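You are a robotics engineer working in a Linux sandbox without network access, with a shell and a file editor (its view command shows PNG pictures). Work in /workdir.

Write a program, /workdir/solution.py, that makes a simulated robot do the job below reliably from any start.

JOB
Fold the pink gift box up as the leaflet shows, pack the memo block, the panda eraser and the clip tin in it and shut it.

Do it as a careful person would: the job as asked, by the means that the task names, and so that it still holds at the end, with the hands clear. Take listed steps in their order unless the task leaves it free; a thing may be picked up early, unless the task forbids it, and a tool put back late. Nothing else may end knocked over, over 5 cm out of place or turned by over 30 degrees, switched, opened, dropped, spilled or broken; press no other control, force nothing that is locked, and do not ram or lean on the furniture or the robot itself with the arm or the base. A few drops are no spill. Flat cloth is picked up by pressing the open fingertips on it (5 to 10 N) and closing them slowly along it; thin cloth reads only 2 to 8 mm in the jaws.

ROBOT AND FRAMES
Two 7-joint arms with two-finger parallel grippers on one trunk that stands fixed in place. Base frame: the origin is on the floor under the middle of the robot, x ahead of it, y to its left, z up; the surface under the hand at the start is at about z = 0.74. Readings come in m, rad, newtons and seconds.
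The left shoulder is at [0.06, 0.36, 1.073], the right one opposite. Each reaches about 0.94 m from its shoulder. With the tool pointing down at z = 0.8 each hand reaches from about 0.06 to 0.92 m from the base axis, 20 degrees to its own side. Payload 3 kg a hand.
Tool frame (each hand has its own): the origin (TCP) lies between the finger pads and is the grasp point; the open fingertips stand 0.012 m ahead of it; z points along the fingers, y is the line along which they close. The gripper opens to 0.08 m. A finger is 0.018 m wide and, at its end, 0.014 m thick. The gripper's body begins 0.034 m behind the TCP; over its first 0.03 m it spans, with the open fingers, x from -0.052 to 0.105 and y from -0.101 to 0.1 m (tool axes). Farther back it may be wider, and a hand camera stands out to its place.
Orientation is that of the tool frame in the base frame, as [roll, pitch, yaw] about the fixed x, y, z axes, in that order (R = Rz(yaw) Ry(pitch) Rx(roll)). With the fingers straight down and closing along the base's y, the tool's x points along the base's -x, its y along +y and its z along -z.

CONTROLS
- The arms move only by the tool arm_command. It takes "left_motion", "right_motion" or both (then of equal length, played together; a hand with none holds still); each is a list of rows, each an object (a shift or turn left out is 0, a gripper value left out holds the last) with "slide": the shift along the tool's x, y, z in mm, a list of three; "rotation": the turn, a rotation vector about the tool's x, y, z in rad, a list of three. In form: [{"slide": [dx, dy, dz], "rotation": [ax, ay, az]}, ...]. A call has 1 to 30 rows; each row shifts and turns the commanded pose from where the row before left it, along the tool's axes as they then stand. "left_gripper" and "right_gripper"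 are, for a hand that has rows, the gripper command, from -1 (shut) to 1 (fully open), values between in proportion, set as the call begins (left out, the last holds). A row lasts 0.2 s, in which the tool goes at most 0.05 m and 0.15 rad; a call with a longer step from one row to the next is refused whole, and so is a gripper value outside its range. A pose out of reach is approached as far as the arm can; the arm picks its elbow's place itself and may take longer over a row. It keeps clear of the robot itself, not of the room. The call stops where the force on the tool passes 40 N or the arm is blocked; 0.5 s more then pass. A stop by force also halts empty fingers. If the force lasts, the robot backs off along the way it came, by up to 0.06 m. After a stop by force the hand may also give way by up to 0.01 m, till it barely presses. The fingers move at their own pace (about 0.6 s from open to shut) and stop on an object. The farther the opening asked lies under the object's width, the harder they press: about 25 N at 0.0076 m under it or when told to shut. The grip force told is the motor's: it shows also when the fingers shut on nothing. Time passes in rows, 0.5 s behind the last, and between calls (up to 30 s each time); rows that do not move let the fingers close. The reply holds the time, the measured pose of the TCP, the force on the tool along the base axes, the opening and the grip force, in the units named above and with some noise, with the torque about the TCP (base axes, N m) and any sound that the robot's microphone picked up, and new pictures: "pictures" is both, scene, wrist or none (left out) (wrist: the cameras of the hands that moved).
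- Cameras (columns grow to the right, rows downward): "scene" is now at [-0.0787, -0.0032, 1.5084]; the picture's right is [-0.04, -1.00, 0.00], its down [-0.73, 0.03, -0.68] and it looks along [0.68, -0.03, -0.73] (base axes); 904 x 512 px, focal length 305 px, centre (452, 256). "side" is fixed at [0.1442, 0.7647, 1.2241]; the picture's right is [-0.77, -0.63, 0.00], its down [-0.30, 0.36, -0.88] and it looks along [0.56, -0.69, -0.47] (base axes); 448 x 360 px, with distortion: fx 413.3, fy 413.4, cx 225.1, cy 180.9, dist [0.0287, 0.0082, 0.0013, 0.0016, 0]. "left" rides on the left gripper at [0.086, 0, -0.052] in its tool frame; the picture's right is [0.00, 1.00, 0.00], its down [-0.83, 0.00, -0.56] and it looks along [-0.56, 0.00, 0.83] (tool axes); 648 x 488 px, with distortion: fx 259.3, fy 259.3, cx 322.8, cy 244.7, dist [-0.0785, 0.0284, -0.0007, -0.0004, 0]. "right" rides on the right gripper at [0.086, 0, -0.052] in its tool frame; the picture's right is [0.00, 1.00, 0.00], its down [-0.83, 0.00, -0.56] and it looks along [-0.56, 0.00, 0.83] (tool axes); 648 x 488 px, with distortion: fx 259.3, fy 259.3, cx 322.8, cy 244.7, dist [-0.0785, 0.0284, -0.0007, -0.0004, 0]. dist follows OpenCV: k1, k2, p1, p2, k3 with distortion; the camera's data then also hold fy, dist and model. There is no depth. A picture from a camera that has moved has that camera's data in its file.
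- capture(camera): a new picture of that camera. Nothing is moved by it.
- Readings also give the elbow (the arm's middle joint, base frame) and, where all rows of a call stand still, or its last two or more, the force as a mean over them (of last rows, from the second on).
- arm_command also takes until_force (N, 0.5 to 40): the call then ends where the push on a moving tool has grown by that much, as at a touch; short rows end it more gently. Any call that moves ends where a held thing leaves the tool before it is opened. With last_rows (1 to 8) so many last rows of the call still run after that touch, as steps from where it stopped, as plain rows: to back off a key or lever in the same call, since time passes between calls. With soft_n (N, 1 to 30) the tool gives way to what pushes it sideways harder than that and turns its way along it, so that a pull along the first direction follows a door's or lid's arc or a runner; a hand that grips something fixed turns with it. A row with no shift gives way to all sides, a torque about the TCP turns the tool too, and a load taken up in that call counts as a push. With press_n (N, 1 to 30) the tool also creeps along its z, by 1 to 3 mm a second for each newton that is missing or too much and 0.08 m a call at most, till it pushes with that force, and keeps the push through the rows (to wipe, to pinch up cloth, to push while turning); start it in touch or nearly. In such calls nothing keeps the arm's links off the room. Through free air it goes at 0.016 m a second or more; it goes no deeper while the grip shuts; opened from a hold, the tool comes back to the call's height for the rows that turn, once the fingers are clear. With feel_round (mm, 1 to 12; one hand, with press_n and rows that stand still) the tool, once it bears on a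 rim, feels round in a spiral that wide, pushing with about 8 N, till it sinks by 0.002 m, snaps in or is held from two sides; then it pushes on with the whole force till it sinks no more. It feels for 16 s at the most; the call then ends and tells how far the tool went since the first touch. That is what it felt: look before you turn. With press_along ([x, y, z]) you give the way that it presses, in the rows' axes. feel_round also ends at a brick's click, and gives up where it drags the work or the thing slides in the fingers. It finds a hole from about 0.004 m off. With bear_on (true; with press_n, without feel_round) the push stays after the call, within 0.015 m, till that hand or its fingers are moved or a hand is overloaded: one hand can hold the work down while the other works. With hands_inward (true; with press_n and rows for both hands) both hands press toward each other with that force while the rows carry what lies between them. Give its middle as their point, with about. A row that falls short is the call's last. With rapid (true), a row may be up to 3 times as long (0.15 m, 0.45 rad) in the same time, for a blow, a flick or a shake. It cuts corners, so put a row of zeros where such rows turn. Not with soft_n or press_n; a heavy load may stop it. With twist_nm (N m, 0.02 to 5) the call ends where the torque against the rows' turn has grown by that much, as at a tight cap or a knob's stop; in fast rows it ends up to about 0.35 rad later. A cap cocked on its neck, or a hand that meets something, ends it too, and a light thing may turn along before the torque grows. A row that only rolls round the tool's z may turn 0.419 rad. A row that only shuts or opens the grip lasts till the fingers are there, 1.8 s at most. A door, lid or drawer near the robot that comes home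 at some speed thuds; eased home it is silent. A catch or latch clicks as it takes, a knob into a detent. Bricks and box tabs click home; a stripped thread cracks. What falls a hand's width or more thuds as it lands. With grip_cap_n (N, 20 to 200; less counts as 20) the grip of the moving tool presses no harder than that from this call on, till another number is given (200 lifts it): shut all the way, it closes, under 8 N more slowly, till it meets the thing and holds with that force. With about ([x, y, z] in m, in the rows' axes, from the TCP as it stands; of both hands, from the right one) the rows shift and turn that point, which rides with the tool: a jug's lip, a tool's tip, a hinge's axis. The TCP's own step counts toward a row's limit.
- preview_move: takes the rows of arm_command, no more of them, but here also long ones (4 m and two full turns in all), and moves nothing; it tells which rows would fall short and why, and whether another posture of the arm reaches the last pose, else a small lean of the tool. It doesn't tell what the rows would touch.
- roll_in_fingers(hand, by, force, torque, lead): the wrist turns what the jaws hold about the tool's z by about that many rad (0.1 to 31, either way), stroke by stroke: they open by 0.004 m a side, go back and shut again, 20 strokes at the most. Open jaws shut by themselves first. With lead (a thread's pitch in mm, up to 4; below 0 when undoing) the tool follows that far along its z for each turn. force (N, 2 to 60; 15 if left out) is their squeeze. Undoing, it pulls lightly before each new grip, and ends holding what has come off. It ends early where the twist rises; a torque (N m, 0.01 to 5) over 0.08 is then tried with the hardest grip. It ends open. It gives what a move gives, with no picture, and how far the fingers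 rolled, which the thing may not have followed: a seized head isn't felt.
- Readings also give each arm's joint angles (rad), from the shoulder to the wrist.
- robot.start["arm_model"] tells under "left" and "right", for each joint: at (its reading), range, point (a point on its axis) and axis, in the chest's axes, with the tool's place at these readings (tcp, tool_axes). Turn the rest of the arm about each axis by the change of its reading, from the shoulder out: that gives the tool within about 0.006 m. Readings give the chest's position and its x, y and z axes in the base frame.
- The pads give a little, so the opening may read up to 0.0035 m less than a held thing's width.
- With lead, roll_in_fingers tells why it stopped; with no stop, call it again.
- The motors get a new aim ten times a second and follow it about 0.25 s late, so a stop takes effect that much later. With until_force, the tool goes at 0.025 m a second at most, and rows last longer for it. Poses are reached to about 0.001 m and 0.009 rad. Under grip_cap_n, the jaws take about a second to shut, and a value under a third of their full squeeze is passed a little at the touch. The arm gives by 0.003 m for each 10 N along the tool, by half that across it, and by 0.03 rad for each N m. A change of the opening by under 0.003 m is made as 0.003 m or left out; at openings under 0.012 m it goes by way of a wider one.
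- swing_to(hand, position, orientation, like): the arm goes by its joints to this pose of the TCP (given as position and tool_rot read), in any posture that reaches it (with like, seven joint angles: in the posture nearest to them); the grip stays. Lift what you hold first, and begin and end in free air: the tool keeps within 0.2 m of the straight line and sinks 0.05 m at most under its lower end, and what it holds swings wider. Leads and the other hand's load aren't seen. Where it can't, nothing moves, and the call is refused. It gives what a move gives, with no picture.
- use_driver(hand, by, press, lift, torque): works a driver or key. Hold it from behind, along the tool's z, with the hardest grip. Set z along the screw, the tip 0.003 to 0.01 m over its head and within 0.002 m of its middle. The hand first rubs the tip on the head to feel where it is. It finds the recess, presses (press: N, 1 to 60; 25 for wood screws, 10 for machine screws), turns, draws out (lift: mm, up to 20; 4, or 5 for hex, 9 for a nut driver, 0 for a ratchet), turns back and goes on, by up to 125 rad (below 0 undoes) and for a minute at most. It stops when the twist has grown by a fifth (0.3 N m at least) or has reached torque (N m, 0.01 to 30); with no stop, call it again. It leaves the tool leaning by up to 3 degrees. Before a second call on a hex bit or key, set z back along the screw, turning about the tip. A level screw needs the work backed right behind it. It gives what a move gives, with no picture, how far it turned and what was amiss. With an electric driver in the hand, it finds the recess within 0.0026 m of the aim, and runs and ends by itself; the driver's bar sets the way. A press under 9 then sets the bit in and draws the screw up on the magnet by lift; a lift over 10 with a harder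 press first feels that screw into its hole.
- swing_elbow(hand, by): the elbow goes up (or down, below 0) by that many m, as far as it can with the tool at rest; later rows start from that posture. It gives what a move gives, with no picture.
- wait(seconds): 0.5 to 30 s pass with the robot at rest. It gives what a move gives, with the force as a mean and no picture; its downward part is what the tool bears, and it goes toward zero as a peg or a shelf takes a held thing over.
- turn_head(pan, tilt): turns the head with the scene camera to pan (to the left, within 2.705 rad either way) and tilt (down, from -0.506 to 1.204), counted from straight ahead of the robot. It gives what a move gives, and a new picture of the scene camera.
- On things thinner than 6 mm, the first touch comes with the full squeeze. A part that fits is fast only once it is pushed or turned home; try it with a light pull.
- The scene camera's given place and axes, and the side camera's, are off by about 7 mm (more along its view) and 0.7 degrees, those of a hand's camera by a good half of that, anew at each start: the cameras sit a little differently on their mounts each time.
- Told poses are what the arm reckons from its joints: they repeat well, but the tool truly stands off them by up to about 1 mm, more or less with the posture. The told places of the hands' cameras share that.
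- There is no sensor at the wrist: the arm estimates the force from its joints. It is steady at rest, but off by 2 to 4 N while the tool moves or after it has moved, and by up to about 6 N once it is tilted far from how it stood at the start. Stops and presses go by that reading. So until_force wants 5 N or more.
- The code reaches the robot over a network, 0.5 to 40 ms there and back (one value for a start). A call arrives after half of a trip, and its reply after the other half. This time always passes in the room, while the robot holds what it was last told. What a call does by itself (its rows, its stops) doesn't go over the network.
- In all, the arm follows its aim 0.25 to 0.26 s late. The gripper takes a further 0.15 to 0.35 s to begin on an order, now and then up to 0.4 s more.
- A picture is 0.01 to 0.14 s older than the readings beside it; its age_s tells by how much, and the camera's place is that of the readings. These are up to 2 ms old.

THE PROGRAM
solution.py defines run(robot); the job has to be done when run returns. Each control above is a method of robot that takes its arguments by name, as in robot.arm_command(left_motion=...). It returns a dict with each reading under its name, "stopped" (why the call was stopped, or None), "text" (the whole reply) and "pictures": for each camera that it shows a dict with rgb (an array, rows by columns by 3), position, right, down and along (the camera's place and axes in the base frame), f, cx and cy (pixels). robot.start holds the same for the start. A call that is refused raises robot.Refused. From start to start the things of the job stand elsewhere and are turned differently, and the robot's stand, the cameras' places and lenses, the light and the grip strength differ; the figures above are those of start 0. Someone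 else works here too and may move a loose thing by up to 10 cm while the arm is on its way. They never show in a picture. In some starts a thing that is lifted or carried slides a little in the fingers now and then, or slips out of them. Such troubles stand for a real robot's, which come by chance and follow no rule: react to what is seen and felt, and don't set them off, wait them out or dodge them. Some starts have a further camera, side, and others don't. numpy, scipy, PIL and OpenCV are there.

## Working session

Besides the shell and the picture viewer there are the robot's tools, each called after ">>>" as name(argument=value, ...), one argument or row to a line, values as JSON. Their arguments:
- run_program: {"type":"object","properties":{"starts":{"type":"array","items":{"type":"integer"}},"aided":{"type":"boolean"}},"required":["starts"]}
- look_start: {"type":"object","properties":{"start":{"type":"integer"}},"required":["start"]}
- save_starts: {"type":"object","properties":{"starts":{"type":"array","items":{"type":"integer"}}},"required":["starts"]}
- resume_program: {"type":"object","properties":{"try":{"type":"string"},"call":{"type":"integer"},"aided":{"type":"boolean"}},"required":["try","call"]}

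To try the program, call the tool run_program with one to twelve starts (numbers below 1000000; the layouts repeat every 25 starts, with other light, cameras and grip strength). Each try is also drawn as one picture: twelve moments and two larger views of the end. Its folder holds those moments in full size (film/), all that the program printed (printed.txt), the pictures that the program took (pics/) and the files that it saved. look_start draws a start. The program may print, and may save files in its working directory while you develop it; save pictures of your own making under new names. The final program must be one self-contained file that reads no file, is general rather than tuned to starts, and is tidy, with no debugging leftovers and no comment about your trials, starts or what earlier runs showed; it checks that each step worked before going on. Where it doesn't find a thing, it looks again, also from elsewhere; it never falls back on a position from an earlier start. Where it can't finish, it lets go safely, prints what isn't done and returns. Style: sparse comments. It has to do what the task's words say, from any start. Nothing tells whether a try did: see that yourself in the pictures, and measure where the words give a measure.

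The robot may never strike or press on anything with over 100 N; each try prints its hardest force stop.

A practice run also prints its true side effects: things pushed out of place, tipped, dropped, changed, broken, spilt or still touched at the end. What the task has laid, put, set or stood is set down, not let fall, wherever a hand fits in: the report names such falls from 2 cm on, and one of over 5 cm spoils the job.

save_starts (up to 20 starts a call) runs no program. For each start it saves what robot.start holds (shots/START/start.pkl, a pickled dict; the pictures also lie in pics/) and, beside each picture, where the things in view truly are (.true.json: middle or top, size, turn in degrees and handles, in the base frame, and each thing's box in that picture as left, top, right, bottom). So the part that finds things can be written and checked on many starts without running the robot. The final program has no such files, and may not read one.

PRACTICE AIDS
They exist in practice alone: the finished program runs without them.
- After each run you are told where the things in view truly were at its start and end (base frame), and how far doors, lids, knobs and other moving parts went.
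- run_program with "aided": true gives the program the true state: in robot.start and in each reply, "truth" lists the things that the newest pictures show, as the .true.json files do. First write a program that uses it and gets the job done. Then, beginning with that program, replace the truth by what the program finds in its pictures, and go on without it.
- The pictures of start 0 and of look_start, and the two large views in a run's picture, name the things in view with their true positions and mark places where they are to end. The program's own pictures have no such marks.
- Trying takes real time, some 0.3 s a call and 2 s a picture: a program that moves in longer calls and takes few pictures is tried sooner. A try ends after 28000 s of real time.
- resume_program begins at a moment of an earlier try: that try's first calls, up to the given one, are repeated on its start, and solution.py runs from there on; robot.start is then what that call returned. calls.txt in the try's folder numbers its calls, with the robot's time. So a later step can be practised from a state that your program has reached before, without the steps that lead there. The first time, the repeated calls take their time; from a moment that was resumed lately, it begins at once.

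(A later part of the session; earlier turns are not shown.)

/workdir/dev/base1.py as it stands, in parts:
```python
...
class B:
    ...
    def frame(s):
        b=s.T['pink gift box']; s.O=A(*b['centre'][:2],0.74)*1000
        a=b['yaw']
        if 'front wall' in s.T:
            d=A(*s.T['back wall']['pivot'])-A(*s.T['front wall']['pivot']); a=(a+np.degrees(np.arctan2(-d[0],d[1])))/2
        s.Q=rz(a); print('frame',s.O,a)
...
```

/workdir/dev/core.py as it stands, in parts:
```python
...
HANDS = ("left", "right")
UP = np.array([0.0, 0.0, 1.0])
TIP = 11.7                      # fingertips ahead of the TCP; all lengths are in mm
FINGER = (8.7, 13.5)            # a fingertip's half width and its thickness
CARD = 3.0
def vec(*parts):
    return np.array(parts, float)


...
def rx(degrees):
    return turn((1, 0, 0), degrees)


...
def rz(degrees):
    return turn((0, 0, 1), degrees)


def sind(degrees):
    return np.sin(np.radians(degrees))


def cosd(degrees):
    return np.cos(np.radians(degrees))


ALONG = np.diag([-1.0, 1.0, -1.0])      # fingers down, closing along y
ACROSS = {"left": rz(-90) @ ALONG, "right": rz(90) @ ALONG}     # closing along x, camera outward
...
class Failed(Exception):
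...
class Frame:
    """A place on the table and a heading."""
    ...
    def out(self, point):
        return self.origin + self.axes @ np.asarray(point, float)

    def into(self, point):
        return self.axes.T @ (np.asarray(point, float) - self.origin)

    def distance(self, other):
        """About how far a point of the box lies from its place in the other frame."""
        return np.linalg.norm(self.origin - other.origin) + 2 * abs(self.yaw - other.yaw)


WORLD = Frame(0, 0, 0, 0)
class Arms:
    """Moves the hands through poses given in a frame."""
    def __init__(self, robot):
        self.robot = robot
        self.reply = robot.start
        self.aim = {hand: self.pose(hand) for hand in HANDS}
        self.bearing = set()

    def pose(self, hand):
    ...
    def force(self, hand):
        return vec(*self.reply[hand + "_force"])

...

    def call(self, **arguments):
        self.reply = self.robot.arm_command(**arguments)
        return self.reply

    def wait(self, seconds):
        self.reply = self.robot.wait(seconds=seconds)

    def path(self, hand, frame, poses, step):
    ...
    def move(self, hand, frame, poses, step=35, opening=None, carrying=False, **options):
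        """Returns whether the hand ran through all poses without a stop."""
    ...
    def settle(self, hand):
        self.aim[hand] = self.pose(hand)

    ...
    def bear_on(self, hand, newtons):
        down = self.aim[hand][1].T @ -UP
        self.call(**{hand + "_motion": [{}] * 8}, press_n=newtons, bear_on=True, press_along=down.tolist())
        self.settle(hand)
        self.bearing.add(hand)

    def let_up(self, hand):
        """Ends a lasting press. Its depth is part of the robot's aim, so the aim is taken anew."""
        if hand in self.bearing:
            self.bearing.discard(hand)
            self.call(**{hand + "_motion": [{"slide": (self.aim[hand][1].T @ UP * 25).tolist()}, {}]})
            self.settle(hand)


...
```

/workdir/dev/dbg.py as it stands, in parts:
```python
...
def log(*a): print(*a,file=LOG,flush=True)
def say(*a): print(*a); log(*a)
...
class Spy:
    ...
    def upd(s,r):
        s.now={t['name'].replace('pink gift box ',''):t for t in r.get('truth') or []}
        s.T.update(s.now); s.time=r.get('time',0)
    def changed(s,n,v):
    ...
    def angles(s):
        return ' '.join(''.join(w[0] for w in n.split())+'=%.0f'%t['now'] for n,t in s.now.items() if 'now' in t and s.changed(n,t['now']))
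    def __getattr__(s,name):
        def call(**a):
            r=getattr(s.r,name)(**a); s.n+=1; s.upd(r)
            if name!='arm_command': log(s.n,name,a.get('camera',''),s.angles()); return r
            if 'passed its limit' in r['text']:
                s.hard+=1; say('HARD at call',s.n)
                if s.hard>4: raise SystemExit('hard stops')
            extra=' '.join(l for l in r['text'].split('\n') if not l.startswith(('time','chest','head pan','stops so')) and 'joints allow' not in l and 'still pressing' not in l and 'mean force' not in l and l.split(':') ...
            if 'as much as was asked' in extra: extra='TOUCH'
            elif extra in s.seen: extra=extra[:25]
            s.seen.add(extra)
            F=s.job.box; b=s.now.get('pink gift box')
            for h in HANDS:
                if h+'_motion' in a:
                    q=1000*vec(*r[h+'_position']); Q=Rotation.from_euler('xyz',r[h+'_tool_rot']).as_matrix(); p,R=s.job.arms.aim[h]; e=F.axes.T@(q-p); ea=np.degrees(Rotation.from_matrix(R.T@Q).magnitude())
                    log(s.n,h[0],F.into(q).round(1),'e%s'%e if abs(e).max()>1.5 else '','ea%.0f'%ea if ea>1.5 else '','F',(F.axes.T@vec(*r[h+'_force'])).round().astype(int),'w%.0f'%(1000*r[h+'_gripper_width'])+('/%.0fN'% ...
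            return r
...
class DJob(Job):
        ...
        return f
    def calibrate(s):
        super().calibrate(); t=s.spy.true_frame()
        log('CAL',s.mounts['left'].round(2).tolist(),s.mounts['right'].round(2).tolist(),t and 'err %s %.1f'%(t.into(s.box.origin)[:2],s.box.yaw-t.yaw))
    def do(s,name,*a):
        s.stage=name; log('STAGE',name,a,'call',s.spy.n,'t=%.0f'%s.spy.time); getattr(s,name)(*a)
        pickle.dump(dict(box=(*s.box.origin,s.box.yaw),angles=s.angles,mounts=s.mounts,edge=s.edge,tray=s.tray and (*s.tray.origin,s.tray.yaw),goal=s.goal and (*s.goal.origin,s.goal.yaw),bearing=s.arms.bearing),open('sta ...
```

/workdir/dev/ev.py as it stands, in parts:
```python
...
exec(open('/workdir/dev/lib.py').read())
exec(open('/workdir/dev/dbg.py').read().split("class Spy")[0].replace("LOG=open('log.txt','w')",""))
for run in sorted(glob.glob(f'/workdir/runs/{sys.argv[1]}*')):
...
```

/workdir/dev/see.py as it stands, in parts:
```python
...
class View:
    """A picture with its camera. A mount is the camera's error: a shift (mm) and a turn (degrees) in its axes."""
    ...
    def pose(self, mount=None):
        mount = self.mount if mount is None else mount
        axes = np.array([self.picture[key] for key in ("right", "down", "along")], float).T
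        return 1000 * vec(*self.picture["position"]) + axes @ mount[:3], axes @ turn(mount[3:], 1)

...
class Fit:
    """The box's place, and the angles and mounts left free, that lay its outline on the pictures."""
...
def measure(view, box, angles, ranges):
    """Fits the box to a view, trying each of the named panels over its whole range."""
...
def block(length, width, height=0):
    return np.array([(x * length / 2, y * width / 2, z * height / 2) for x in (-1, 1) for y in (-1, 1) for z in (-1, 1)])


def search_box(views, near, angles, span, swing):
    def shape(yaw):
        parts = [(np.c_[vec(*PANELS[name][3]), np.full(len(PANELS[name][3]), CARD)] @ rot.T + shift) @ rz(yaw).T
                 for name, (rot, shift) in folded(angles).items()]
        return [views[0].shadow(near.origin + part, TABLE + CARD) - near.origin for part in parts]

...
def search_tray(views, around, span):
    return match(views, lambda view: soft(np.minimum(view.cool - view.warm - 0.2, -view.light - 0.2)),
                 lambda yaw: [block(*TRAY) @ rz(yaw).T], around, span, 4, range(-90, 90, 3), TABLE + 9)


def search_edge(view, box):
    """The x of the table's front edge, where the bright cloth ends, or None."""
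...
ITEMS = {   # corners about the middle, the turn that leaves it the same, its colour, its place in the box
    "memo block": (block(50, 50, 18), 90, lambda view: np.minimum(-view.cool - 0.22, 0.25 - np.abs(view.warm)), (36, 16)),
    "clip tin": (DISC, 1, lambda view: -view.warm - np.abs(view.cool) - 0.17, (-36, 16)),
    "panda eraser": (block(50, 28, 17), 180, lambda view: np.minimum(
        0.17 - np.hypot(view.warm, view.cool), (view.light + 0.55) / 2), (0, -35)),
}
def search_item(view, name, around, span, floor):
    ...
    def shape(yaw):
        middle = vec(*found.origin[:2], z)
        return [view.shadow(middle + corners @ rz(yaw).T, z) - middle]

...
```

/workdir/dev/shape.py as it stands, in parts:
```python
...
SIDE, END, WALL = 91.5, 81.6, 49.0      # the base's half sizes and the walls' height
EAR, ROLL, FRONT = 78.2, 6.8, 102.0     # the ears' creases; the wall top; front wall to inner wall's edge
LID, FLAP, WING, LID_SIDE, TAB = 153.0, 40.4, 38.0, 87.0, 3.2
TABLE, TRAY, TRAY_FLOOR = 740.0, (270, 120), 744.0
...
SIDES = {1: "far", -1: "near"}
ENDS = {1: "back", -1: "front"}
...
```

```bash
cd /workdir; cat > dev/job0.py <<'E'


LEFT, RIGHT = ACROSS["left"], ACROSS["right"]
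OTHER = {"left": "right", "right": "left"}
LOOKOUT = {"left": (vec(0, 70, 200), LEFT), "right": (vec(0, -120, 200), RIGHT)}
OVER_LID = vec(0, 280, 200), LEFT
OVER_ALL = vec(0, 240, 300), LEFT
AT_FRONT = vec(0, -190, 170), rx(20) @ RIGHT


class Worker:
    """Keeps track of the box, and moves the hands in its frame."""

    def __init__(self, robot):
        self.robot, self.arms = robot, Arms(robot)
        self.mounts = {camera: np.zeros(6) for camera in ("scene", *HANDS)}
        self.box, self.angles = Frame(600, 100, TABLE, 0), {}
        self.goal = self.tray = self.edge = None

    def go(self, hand, *poses, **options):
        return self.arms.move(hand, self.box, poses, **options)

    def where(self, hand):
        return self.box.into(self.arms.pose(hand)[0])

    def above(self, hand, height):
        point, rot = self.arms.aim[hand]
        point = self.box.into(point)
        return vec(point[0], point[1], max(height, point[2])), self.box.axes.T @ rot

    def visit(self, hand, point, axes, height=110, **options):
        """Goes up, over and down to a pose."""
        self.arms.let_up(hand)
        over = vec(point[0], point[1], max(height, point[2]))
        self.go(hand, self.above(hand, height), (over, axes), (point, axes), **options)
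        if np.linalg.norm(self.where(hand) - point) > 2.5:
            self.arms.settle(hand)
            self.go(hand, (point, axes))

    def view(self, camera):
        return View(camera, self.robot.capture(camera=camera)["pictures"][camera], self.mounts[camera])

    def view_from(self, hand, point, axes):
        self.visit(hand, point, axes, height=min(point[2], 230), opening=80)
        self.arms.wait(0.5)
        return self.view(hand)

    def fit(self, view, ranges):
        fit = measure(view, self.box, self.angles, ranges)
        if not fit.good:
            rough = self.box
            for span, swing in ((140, 36), (40, 9)):
                rough = search_box([view], rough, self.angles, span, swing)[1]
            fit = measure(view, rough, self.angles, ranges)
        return fit

    def look(self, hand, ranges=None, pose=None):
        """Brings the box's place and angles up to date. Returns how far it had moved."""
        point, axes = pose or LOOKOUT[hand]
        for aside in ((0, 0, 0), (-40, 0, 50), (30, 0, 110)):
            fit = self.fit(self.view_from(hand, point + aside, axes), ranges or {})
            if fit.good:
                moved = fit.box.distance(self.box)
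                self.box = fit.box
                self.angles = {name: angle for name, angle in fit.angles.items() if name in self.angles or abs(angle) > 3}
                return moved
        raise Failed("the box can't be made out")

    def angle(self, name):
        return self.angles.get(name, 0)

    def touch(self, hand, point, axes, opening):
        self.visit(hand, point + UP * (TIP + 7), axes, opening=opening)
        self.go(hand, (point + UP * (TIP - 6), axes), step=2.5, until_force=6)

    def secure(self, hand, point, axes, ranges=None, pose=None, newtons=26, opening=80):
        """One hand holds the card down, and the other looks whether it still lies where it was."""
        for _ in range(3):
            self.touch(hand, point, axes, opening)
            self.arms.bear_on(hand, newtons)
            if self.look(OTHER[hand], ranges, pose) < 14:
                return
            self.visit(hand, *LOOKOUT[hand])
            if self.box.distance(self.goal) > 45:
                self.shift() if self.angle("inner") > 60 else self.lay_out()
        raise Failed("the box doesn't stay put")

    def find_blank(self):
        views = [View(camera, self.robot.start["pictures"][camera], self.mounts[camera]) for camera in (*HANDS, "scene")]
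        for lookout in ((480, 150), (600, 300), (480, 0), None):
            score, self.box = search_box(views, Frame(600, 100, TABLE, 0), {}, 400, 90)
            if score > 0.5:
                return views
            if lookout:
                self.arms.move("left", WORLD, [(vec(*lookout, TABLE + 340), ALONG)])
                views = [self.view("left"), self.view("scene")]
        raise Failed("the flat box isn't to be seen")

    def find_tray(self, views):
        rough = search_tray(sorted(views, key=lambda view: view.camera != "right"), (600, -150), 400)[1]
        for x, y in (rough.origin[:2], (600, -200), (650, -380), (720, -120)):
            self.arms.move("right", WORLD, [(vec(x - 60, min(y, self.box.origin[1] - 260), TABLE + 270), ALONG)])
            self.arms.wait(0.5)
            score, self.tray = search_tray([self.view("right")], (x, y), 200)
            if score > 0.4:
                return
        raise Failed("the tray isn't to be seen")

    def find_edge(self):
        for u, v, height in ((0, 70, 200), (-60, 0, 280), (-100, 60, 330)):
            self.edge = search_edge(self.view_from("left", vec(u, v, height), LEFT), self.box)
            if self.edge:
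                return
        raise Failed("the table's edge isn't to be seen")

    def tray_reach(self):
        return self.tray.origin[1] + (block(*TRAY) @ self.tray.axes.T)[:, 1].max()

    def lay_out(self):
        """Slides the box under two fingertips till it lies square where both hands reach it."""
        for _ in range(5):
            way, swing = self.goal.origin - self.box.origin, self.goal.yaw - self.box.yaw
            if np.linalg.norm(way) < 12 and abs(swing) < 8:
                return
            if np.linalg.norm(way) < 30 and abs(swing) > 8:     # it turns only while it slides
                way = way + 60 * V
            self.touch("left", vec(0, 30, CARD), LEFT, 80)
            grip = self.where("left")
            count = int(np.clip(np.linalg.norm(way) / 5, 8, 27))
            frames = [Frame(*(self.box.origin + 1.1 * way * s), self.box.yaw + np.clip(1.3 * swing, -45, 45) * s * s)
                      for s in np.r_[0, 0, np.linspace(0, 1, count)]]
            self.arms.move("left", WORLD, [(frame.out(grip), frame.axes @ LEFT) for frame in frames], press_n=16)
            self.arms.bearing.add("left")
            self.box = Frame(*(self.box.origin + 0.9 * way), self.box.yaw + 0.7 * swing)
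            self.look("left")
        if self.box.distance(self.goal) > 40:
            raise Failed("the box won't slide into reach")

    def shift(self):
        """Slides the box by its finished front wall."""
        grasp = vec(0, -EAR, 28 + TIP), ALONG
        for _ in range(3):
            self.visit("right", *grasp, opening=30)
            self.arms.grip("right", 0)
            if 6 < self.arms.opening("right") < 16:
                self.box = self.goal
                self.go("right", grasp, step=12)
            self.arms.grip("right", 30)
            self.go("right", self.above("right", 110))
            self.look("right")
            if self.box.distance(self.goal) < 12:
                return
        raise Failed("the box won't slide")

    def calibrate(self):
        """Finds how the hand cameras sit on their mounts, from turned views of the flat box."""
        for _ in range(3):
            views = [self.view_from("left", *pose) for pose in (
                LOOKOUT["left"], (vec(-10, 80, 260), ALONG), (vec(40, 160, 230), rz(-35) @ LEFT))]
            views += [self.view_from("right", *pose) for pose in (
                (vec(-10, -120, 260), ALONG), (vec(20, -130, 170), rz(25) @ RIGHT), LOOKOUT["right"])]
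            fit = Fit(views, self.box, {}, calibrate=HANDS, reaches=(14, 10, 6, 4, 3))
            if all(Fit([view.moved(fit.mounts)], fit.box, {}, reaches=(3,)).share > 0.5 for view in views):
                self.box = fit.box
                self.mounts.update(fit.mounts)
                return
            self.look("left")
            self.lay_out()
        raise Failed("the views of the box don't agree")
E
cat > dev/fold.py <<'E'


def pusher(hinge, out, axes):
    """The pose for a fingertip whose leading lower edge is so far out from a crease and so high."""
    k = int(abs(axes[:, 1] @ out) > abs(axes[:, 0] @ out))
    corner = -np.sign(axes[:, k] @ out) * FINGER[k] * axes[:, k] + TIP * axes[:, 2]
    corner = corner + np.sign(-axes[2, 1 - k]) * FINGER[1 - k] * axes[:, 1 - k] * (abs(axes[2, 1 - k]) > 0.02)
    return lambda reach, height: (hinge + out * reach + UP * height - corner, axes)


def at_front(v, z, opening=48):
    """The pose that puts the outer face of the right hand's inner fingertip at v and z."""
    return vec(0, v - FINGER[1] - opening / 2, z + TIP), ALONG


def on_lid(wall, lid, length):
    """The left fingertip on the lid's outer face; late in the arc it rolls onto its rear edge."""
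    a = wall + lid
    tilt = min(50, 195 - a)
    axes = rx(-tilt) @ LEFT
    rolled = a > 180 - tilt
    length -= 2 * FINGER[0] * rolled
    point = vec(0, END + WALL * cosd(wall) + length * cosd(a) + 1.5 * sind(a),
                1.5 + WALL * sind(wall) + length * sind(a) - 1.5 * cosd(a))
    return point - TIP * axes[:, 2] - (1 if rolled else -1) * FINGER[0] * axes[:, 0], axes


def astride(lid):
    """One left finger on the lid, the other behind the back wall."""
    axes = rx(lid - 98) @ ALONG
    length = 79 * axes[1, 1] / sind(lid) - 2
    point = vec(0, END - length * sind(lid) + 1.5 * cosd(lid), 1.5 + WALL + length * cosd(lid) + 1.5 * sind(lid))
    return point + 40 * axes[:, 1] - TIP * axes[:, 2], axes


class Folder(Worker):
    """The single strokes. A crease keeps little more than half its bend, so each is bent well past its angle."""

    def pry(self, hand, hinge, out, length, axes, angle=50):
        """Lifts a flat panel by its edge, far enough that it stays off the table."""
        tip, preload = pusher(hinge, out, axes), 5
        self.visit(hand, *tip(length + 7, 6), opening=0)
        self.go(hand, tip(length + 7, -4), step=1.3, until_force=6)
        low = self.where(hand)[2] - tip(0, 0)[0][2]
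        self.go(hand, tip(length + 7, low + 0.5))
        self.go(hand, tip(length - 12, low + 0.5), step=2, until_force=6)
        edge = (self.where(hand) - tip(0, 0)[0]) @ out
        self.go(hand, tip(edge + 2, low + 0.5), tip(edge + 2, low - 0.7), tip(edge - preload, low - 0.7), step=1.8)
        for part in np.array_split(np.linspace(0, angle, 13)[1:], 3):
            self.go(hand, *[tip(edge - preload - length * (1 - cosd(a)), low + length * sind(a)) for a in part],
                    step=0.09 * length)
        self.arms.wait(1)
        self.go(hand, tip(length + 8, 0.55 * length), step=8)

    def bend(self, hand, hinge, out, length, axes, angle, dwell):
        tip, below = pusher(hinge, out, axes), 9

        def on(a):
            radius, drop = (length, below) if a <= 90 else (length - below, 0)
            return tip(radius * cosd(a) + 1.5 * sind(a) - 3, 1.5 - 1.5 * cosd(a) + radius * sind(a) - drop)

        self.visit(hand, *tip(length + 6, on(18)[0][2] - tip(0, 0)[0][2]), opening=0)
        for part in np.array_split(np.linspace(18, angle, 18), 2):
            self.go(hand, *[on(a) for a in part], step=7)
        self.arms.wait(dwell)
        self.go(hand, on((angle + 95) / 2), on(95), tip(22, length - below), step=15)

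    def tuck_ear(self, hand, side, end, axes):
        """Ploughs an ear round with one finger while the other backs the side wall."""
        def at(inward, along, opening):
            return vec(side * (SIDE - inward + opening / 2), end * (EAR + along + FINGER[0]), 30 + TIP), axes

        wide = 34
        self.visit(hand, *at(-32, 36, wide), opening=wide)
        self.go(hand, at(-14, 36, wide), at(4, 32, wide), at(16, 20, wide), step=7)
        self.go(hand, at(22, 4, wide), at(22, -12, wide), step=7)
        self.go(hand, at(20, -24, 22), at(18, -38, 20), step=4, opening=20)
        self.arms.wait(5)
        self.go(hand, at(19, -20, 20), at(19, 12, 20), step=8)

    def crease_front(self):
        """Bends the front wall and the wall top past their angles; both spring back half way."""
        hand, start = "right", 20

        def over(a, length):
            return at_front(-END + ROLL * sind(a / 2) + length * sind(a) - 1.5 * cosd(a),
                            WALL + 1.5 + ROLL * cosd(a / 2) + length * cosd(a) + 1.5 * sind(a))

        def rim(wall, top):
            return at_front(-END - WALL * cosd(wall) - 53 * cosd(wall + top) + 13,
                            1.5 + WALL * sind(wall) + 53 * sind(wall + top), 0)

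        self.visit(hand, *at_front(-END - FRONT - 5, 20), opening=48)
        self.go(hand, at_front(-END - FRONT + 30, 20), step=3, until_force=5)
        gap = 100 * cosd(start) + END + self.where(hand)[1] - at_front(0, 0)[0][1]
        for part in np.array_split(np.linspace(start, 92, 15), 3):
            self.go(hand, *[at_front(-END - 100 * cosd(a) + gap * (92 - a) / 72 + 2, 20 + 100 * (sind(a) - sind(start)))
                            for a in part], step=9)
        self.go(hand, over(20, 31), over(35, 33), over(50, 36), over(65, 39), over(78, 42), step=6)
        self.arms.wait(2)
        self.go(hand, at_front(-70, 85), at_front(-105, 102), at_front(-125, 106), step=12)
        self.go(hand, at_front(-100, 106, 0), opening=0)
        self.go(hand, *[rim(*p) for p in ((54, 33), (55, 45), (57, 60), (59, 75), (60, 90), (60, 100), (60, 110))], step=4)
        self.arms.wait(4)
        self.go(hand, rim(58, 90), rim(56, 70), at_front(-75, 104, 0), step=8)

    def roll_in(self, bias):
        """Raises the front wall and rolls the inner wall down over the ears. Returns False if it jams."""
        hand = "right"

        def face(wall, top, length):
            a = wall + top
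            return at_front(-END - WALL * cosd(wall) - length * cosd(a) - 1.5 * sind(a),
                            1.5 + WALL * sind(wall) + length * sind(a) - 1.5 * cosd(a))

        self.visit(hand, *at_front(-110, 80), height=120, opening=48)
        self.go(hand, *[face(*p) for p in ((50, 58, 43), (58, 67, 45), (67, 75, 46), (75, 83, 48), (82, 90, 50))], step=4)
        for v, z, opening in ((-32, 51, 48), (-31, 43, 48), (-31, 37, 40), (-34, 24, 36), (-39, 12, 31), (-39, 6, 31)):
            self.go(hand, at_front(v + bias * (z > 20), z, opening), step=3, opening=opening, until_force=20)
            if self.arms.force(hand)[2] > 22 or self.where(hand)[2] > z + TIP + 12:
                self.go(hand, at_front(-32, 56), face(75, 83, 48), face(58, 67, 45), at_front(-110, 85), step=6, opening=48)
                return False
        return True

    def pinch_front(self, tilt):
        """Squeezes the two walls together and rocks the tabs into their slots. Returns whether they clicked."""
        hand, heard = "right", len(self.arms.sounds)
        for _ in range(2):
            self.go(hand, (vec(0, -73, 6 + TIP), ALONG), step=2, opening=0)
        for a in range(5, tilt + 1, 5):
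            self.go(hand, (vec(0, -END - 1.5, 8) + rx(a) @ vec(0, 10.5 - 0.28 * a, TIP), rx(a) @ ALONG), step=1)
            self.arms.wait(0.5)
        self.go(hand, (vec(0, -EAR, 7 + TIP), ALONG), step=1)
        self.arms.wait(1)
        self.go(hand, (vec(0, -76, 8 + TIP), ALONG), step=2, opening=31)
        self.arms.wait(1)
        return any("click" in sound for sound in self.arms.sounds[heard:])

    def raise_back(self):
        hand, radius = "left", 208
        tip = pusher(vec(0, END, 0), V, ALONG)
        self.visit(hand, *tip(radius + 28, 18), height=200, opening=0)
        for part in np.array_split(np.linspace(5, 108, 20), 5):
            self.go(hand, *[tip(radius * cosd(a), radius * sind(a)) for a in part], step=20)
        self.arms.wait(4)
        self.go(hand, *[tip(radius * cosd(a), radius * sind(a)) for a in (95, 80, 65, 50)], tip(200, 170), step=25)

    def swing_lid(self):
        hand = "left"
        self.visit(hand, *on_lid(25, 0, 215), height=260, opening=0)
        self.go(hand, on_lid(25, 0, 130))
        self.go(hand, *[on_lid(a, 0, 128 + a / 30) for a in (45, 60, 75, 90)], step=15)
        self.go(hand, *[on_lid(90, a, 131 + a / 25) for a in (10, 20, 30, 38)], step=10)
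        self.go("right", (vec(0, -130, 70), rx(35) @ RIGHT), (vec(0, -170, 110), rx(45) @ RIGHT), opening=40)
        self.go(hand, *[on_lid(90, a, 133) for a in (48, 58, 65, 73)], step=6)

    def tuck(self, extra):
        """The left hand takes lid and back wall between its fingers, the right pushes the flap in."""
        def at(v, z, tilt=45):
            return vec(0, v, z), rx(tilt) @ RIGHT

        self.go("right", at(-85, 156, 35), at(-53.5, 136, 35), opening=40)
        self.go("right", at(-54, 109, 35), step=8)
        self.go("left", self.above("left", 150))
        self.box = Frame(*self.box.out(9 * V), self.box.yaw)       # the push on the flap takes the box back so far
        point, axes = astride(70)
        self.go("left", (point + vec(0, 30, 70), axes), (point + vec(0, 5, 15), axes), opening=80)
        self.go("left", (point, axes), step=6)
        self.go("right", at(-71, 139, 35), at(-117, 154, 35), at(-108, 119), at(-99, 109))
        self.go("right", at(-98, 96), at(-95, 84), step=4)
        self.go("right", at(-90, 81), at(-84, 79), at(-76.5 + extra, 77), step=2.5)
        for lid, v, z in ((73, -77, 75), (76, -77.5, 73), (79, -78, 71)):
            self.go("right", at(v + extra, z), step=4)
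            self.go("left", astride(lid), step=4)
        self.go("right", at(-95, 76), at(-170, 110), step=15)
        self.go("left", *[astride(lid) for lid in (82, 85, 88, 90, 92, 93)], step=2, until_force=12)
        self.arms.wait(3)
        point, axes = astride(90)
        self.go("left", (point + vec(0, 4, 5), axes), (point + vec(0, 4, 15), axes), (point + vec(0, 4, 100), axes), step=10)
E
cat > dev/pack.py <<'E'


class Packer(Folder):
    CARRY = WALL + 45       # the TCP's height with an item in the hand

    def __init__(self, robot):
        super().__init__(robot)
        self.items = {}

    def floor(self, place):
        if (np.abs(self.box.into(place.origin)[:2]) < (SIDE, END)).all():
            return TABLE + CARD
        return TRAY_FLOOR if (np.abs(self.tray.into(place.origin)[:2]) < vec(*TRAY) / 2).all() else TABLE

    def sight(self, view, name, around, span):
        score, place = search_item(view, name, around.origin, span, self.floor(around))
        if self.floor(place) != self.floor(around):
            score, place = search_item(view, name, place.origin, 10, self.floor(place))
        if score > 0.45:
            self.items[name] = place
            return place

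    def over(self, place, height):
        """The right hand's pose over a place, in the box's frame."""
        return self.box.into(place.origin + UP * height), rz(place.yaw - self.box.yaw) @ ALONG

    def survey(self, name):
        """Looks for an item where it was last, then over the tray, the box and the table around."""
        middle = (self.box.origin + self.tray.origin) / 2
        spots = [self.items.get(name, self.tray).origin, self.tray.origin, self.box.origin, middle,
                 middle + vec(130, 0, 0), self.tray.origin - vec(0, 160, 0), middle - vec(130, 0, 0)]
        for spot in spots:
            around = Frame(*spot, 0)
            view = self.view_from("right", *self.over(Frame(*(spot - 30 * U), 0), 230))
            for other in ITEMS:
                if other != name:
                    self.sight(view, other, around, 200)
            place = self.sight(view, name, around, 200)
            if place:
                return place
        raise Failed(f"the {name} isn't to be seen")

    def grasp_on(self, name, place):
        """The grasp, as a frame whose y the jaws close along, that leaves the fingers most room."""
        period = ITEMS[name][1]

        def room(yaw):
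            tips = [place.origin + rz(yaw) @ (s * 42 * V) for s in (1, -1)]
            gaps = [np.linalg.norm(tip - other.origin) - 42 for tip in tips
                    for key, other in self.items.items() if key != name]
            if self.floor(place) == TABLE + CARD:
                gaps += [(vec(SIDE - 25, END - 28) - np.abs(self.box.into(tip)[:2])).min() + 8 for tip in tips]
            return min(gaps + [12]) - abs(yaw - 40) / 20

        yaws = place.yaw + 90 + max(period, 15) * np.arange(-24, 25)
        return Frame(*place.origin[:2], self.floor(place), max(yaws[(yaws >= -50) & (yaws < 130)], key=room))

    def pick(self, name):
        """Returns whether the item hangs in the right hand."""
        hand, place = "right", self.survey(name)
        for _ in range(3):
            grasp = self.grasp_on(name, place)
            seen = self.sight(self.view_from(hand, *self.over(grasp, 100)), name, place, 60)
            if seen is None:
                return False
            place, steady = seen, np.linalg.norm(seen.origin - place.origin) < 12
            if steady:
                break
        grasp = self.grasp_on(name, place)
        self.go(hand, self.over(grasp, 85), self.over(grasp, TIP + 32), opening=70)
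        if self.go(hand, self.over(grasp, TIP + 7), step=4, until_force=7):
            self.arms.grip(hand, 0)
            if self.holding():
                self.go(hand, self.above(hand, self.CARRY), step=15, carrying=True)
                return self.holding()
        self.arms.grip(hand, 70)
        self.go(hand, self.above(hand, self.CARRY))
        return False

    def holding(self):
        return 44 < self.arms.opening("right") < 54

    def put(self, name):
        hand, (u, v, yaw) = "right", ITEMS[name][3]
        axes = rz(yaw) @ ALONG
        self.go(hand, (vec(u, v, self.CARRY), axes), step=20, carrying=True)
        if self.holding():
            self.go(hand, (vec(u, v, TIP + 30), axes), step=5, until_force=6, carrying=True)
            if self.where(hand)[2] < TIP + 33:
                self.go(hand, (vec(u, v, TIP + 5), axes), step=2, until_force=5, carrying=True)
        self.arms.grip(hand, 62)
        self.go(hand, self.above(hand, self.CARRY), step=20)
        self.items[name] = Frame(*self.box.out(vec(u, v, 0)), 0)

    def packed(self, name):
        place = self.items[name]
        corners = np.array([self.box.into(place.out(corner)) for corner in ITEMS[name][0]])
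        return (np.abs(corners[:, 0]) < 80).all() and (np.abs(corners[:, 1] - 6) < 68).all()

    def pack(self, name):
        for _ in range(6):
            if self.pick(name):
                self.put(name)
            self.survey(name)
            if self.packed(name):
                return
        raise Failed(f"the {name} isn't in the box")
E
cat > dev/job1.py <<'E'


class Job(Packer):
    def prepare(self):
        self.find_tray(self.find_blank())
        self.look("left")
        self.find_edge()
        x = self.edge + 175 if self.edge < 410 else np.clip(560, self.edge + 62, self.edge + 112)
        self.goal = Frame(x, max(180, self.tray_reach() + 222), TABLE, 0)
        self.lay_out()
        self.calibrate()

    def fold_sides(self):
        ranges = {side: (0, 99) for side in SIDES.values()}
        for _ in range(3):
            flat = [s for s, side in SIDES.items() if self.angle(side) < 12]
            if flat:
                self.secure("right", vec(10, -66, CARD), rx(18) @ RIGHT)
            for s in flat:
                self.pry("left", vec(s * SIDE, 55, 0), s * U, WALL, LEFT)
                self.angles[SIDES[s]] = 21
            self.secure("right", vec(10, -160, CARD), RIGHT, ranges)
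            if min(map(self.angle, ranges)) < 12:
                continue
            for s in (-1, 1):
                if self.angle(SIDES[s]) < 80:
                    self.bend("left", vec(s * SIDE, 0, 0), s * U, WALL, LEFT, 158, 6)
                    self.angles[SIDES[s]] = 86
            self.look("left", ranges)
            if min(map(self.angle, ranges)) >= 80:
                return
        raise Failed("the side walls don't stand")

    def fold_ears(self, end):
        hand, axes = ("left", LEFT) if end > 0 else ("right", rx(12) @ RIGHT)
        ears = {f"{side} {ENDS[end]} ear": s for s, side in SIDES.items()}
        if end < 0:
            self.secure("left", vec(10, 170, CARD), LEFT)
        for _ in range(3):
            for ear, s in ears.items():
                if self.angle(ear) < 70:
                    self.tuck_ear(hand, s, end, axes)
                    self.angles[ear] = 91
            self.look(hand, {ear: (-12, 108) for ear in ears})
            if min(map(self.angle, ears)) >= 70:
                return
        raise Failed("the ears don't stay in")

    def raise_front(self):
        for _ in range(4):
            if self.angle("front") < 16:
                self.secure("left", vec(0, 45, CARD), rx(-12) @ ALONG, pose=(vec(0, -150, 200), RIGHT), opening=0)
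                self.pry("right", vec(0, -END, 0), -V, FRONT, ALONG, 52)
                self.angles["front"] = 22
            self.secure("left", vec(10, 190, CARD), LEFT, {"front": (0, 60)}, newtons=22)
            if self.angle("front") >= 16:
                self.crease_front()
                self.angles.update(front=48, top=58, inner=1)
                self.look("right", {"front": (0, 75), "top": (0, 90)})
                if self.angle("front") > 36 and self.angle("top") > 40:
                    return
        raise Failed("the front wall doesn't come up")

    def roll_front(self):
        for bias in (0, 2, -1, 3):
            rolled = self.roll_in(bias)
            clicked = rolled and any(self.pinch_front(tilt) for tilt in (15, 20, 25))
            self.go("right", self.above("right", 110), step=15)
            self.angles.update({"front": 89, "top": 83, "inner": 97} if clicked else {"front": 50, "top": 58, "inner": 10})
            self.look("right", {"front": (30, 96)})
            if clicked and self.angle("front") > 80:
                return
            self.secure("left", vec(10, 190, CARD), LEFT, newtons=22)
        raise Failed("the tabs aren't in their slots")

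    def fold_lid(self):
        """Creases the wings and the flap while the lid still lies flat and can be held down."""
        y = max(80, self.tray_reach() + 110)
        furthest = min(600, 60 + np.sqrt(840 ** 2 - (y + 535) ** 2))
        inward = next((d for d in (160, 110, 80, 60) if self.edge + d <= furthest), 45)
        self.goal = Frame(self.edge + inward, y, TABLE, 0)
        self.visit("left", *OVER_LID)
        self.shift()
        wings = {f"{side} wing": s for s, side in SIDES.items()}
        ranges = {name: (0, 99) for name in (*wings, "flap")}
        hinge = vec(0, END + WALL + LID, 0)
        self.secure("right", vec(0, 165, CARD), rx(18) @ RIGHT, pose=OVER_LID, newtons=28, opening=30)
        for attempt in range(4):
            for wing, s in wings.items():
                if self.angle(wing) < 12:
                    self.pry("left", vec(s * LID_SIDE, 260, 0), s * U, WING, rx(-10) @ LEFT)
                if self.angle(wing) < 86:
                    self.bend("left", vec(s * LID_SIDE, 260, 0), s * U, WING, rx(-10) @ LEFT, 154 + 3 * attempt, 5)
                    self.angles[wing] = 88
            if self.angle("flap") < 12:
                self.pry("left", hinge + 50 * U, V, FLAP, ALONG)
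            if self.angle("flap") < 45:
                self.bend("left", hinge, V, FLAP, LEFT, 98, 2)
                self.angles["flap"] = 56
            self.look("left", ranges, OVER_LID)
            if min(map(self.angle, wings)) >= 86 and self.angle("flap") >= 45:
                return
        raise Failed("the lid's wings and flap don't stay up")

    def hold_front(self):
        self.secure("right", vec(0, -86, WALL + 4), rx(35) @ RIGHT, pose=OVER_ALL, newtons=18, opening=60)

    def fold_back(self):
        for _ in range(3):
            self.hold_front()
            self.raise_back()
            self.angles.update(back=34, lid=10)
            self.look("left", {"back": (0, 72), "lid": (0, 45)}, OVER_ALL)
            if self.angle("back") > 20:
                return
        raise Failed("the back wall stays flat")

    def shut(self):
        self.goal = Frame(max(self.box.origin[0], self.edge + 100), max(self.box.origin[1], self.tray_reach() + 140), TABLE, 0)
        if self.box.distance(self.goal) > 12:
            self.shift()
        for extra in (0, 3, 5, 2):
            self.hold_front()
            self.swing_lid()
            self.box = Frame(*self.box.out(-20 * V), self.box.yaw)
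            self.angles.update(back=89, lid=68)
            self.look("right", {"lid": (45, 90)}, AT_FRONT)
            self.tuck(extra)
            self.visit("left", *OVER_ALL)
            self.arms.wait(3)
            self.angles.update(back=88, lid=93, flap=86)
            self.look("right", {"lid": (0, 99)}, AT_FRONT)
            if self.angle("back") + self.angle("lid") > 174:
                return
        raise Failed("the lid doesn't stay shut")
E
python3 - <<'E'
s=open('/workdir/dev/core.py').read()
s=s.replace('''        self.bearing = set()
''','''        self.bearing, self.sounds = set(), []
''')
s=s.replace('''    def call(self, **arguments):
        self.reply = self.robot.arm_command(**arguments)
        return self.reply

    def wait(self, seconds):
        self.reply = self.robot.wait(seconds=seconds)
''','''    def note(self, reply):
        self.reply = reply
        self.sounds += re.findall(r"heard: (.*)", reply["text"])
        return reply

    def call(self, **arguments):
        return self.note(self.robot.arm_command(**arguments))

    def wait(self, seconds):
        self.note(self.robot.wait(seconds=seconds))
''')
open('/workdir/dev/core.py','w').write(s)
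s=open('/workdir/dev/see.py').read()
s=s.replace("(36, 16)","(36, 16, 0)").replace("(-36, 16)","(-36, 16, 0)").replace("(0, -35)","(0, -35, 90)")
open('/workdir/dev/see.py','w').write(s)
s=open('/workdir/dev/dbg.py').read()
s=s.replace("s.T.update(s.now); s.time=r.get('time',0)","s.T.update(s.now); s.time=r.get('time',s.__dict__.get('time',0))")
s=s.replace("log(s.n,name,a.get('camera',''),s.angles()); return r","log(s.n,name,a.get('camera',''),s.angles(),*re.findall('heard.*',r.get('text',''))); return r")
s=s.replace("    def calibrate(s):",'''    def sight(s,view,name,around,span):
        p=super().sight(view,name,around,span); t=s.spy.now.get(name)
        log('ITEM v%d'%s.k,name,p and p.origin[:2],t and 'true %s z%.0f tilt %s'%(vec(*t['centre'][:2])*1000,t['centre'][2]*1000,t['tilt']),p and t and 'dyaw %.0f'%((p.yaw-t['yaw']+45)%90-45)); return p
    def calibrate(s):''')
s=s.replace("bearing=s.arms.bearing)","bearing=s.arms.bearing,items={k:(*p.origin,p.yaw) for k,p in s.items.items()})")
s=s.replace("getattr(s,name)(*a)\n","getattr(s,name)(*a); log('DONE',name,'edge',s.edge,'goal',s.goal.origin[:2],'tray',s.tray_reach())\n")
open('/workdir/dev/dbg.py','w').write(s)
E
cat > dev/p.py <<'E'

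STAGES=[('prepare',),('fold_sides',),('fold_ears',1),('fold_ears',-1),('raise_front',),('roll_front',),('fold_lid',),('fold_back',),*[('pack',n) for n in ITEMS],('shut',)]
def run(robot):
    j=DJob(robot)
    try:
        for s in STAGES: j.do(*s)
        say('all done')
    except Failed as e: say('FAILED in',j.stage,e,'call',j.spy.n)
E
cat > build.sh <<'E'
cd /workdir; cat dev/core.py dev/shape.py dev/see.py dev/job0.py dev/fold.py dev/pack.py dev/job1.py dev/dbg.py dev/p.py > solution.py; python3 -m py_compile solution.py
E
sh build.sh; python3 -m pyflakes solution.py 2>&1 | head; grep -h "heard" runs/041_start27/pics/../log.txt | head -2
```

```text
python3.13: No module named pyflakes
204 r [  0.8 -78.7  18.7]   F [ 0 -4  0] w9/32N |o4 [1 0 2] 1  iw=99 l=0 wt=82 bw=-0 heard: click, click
```

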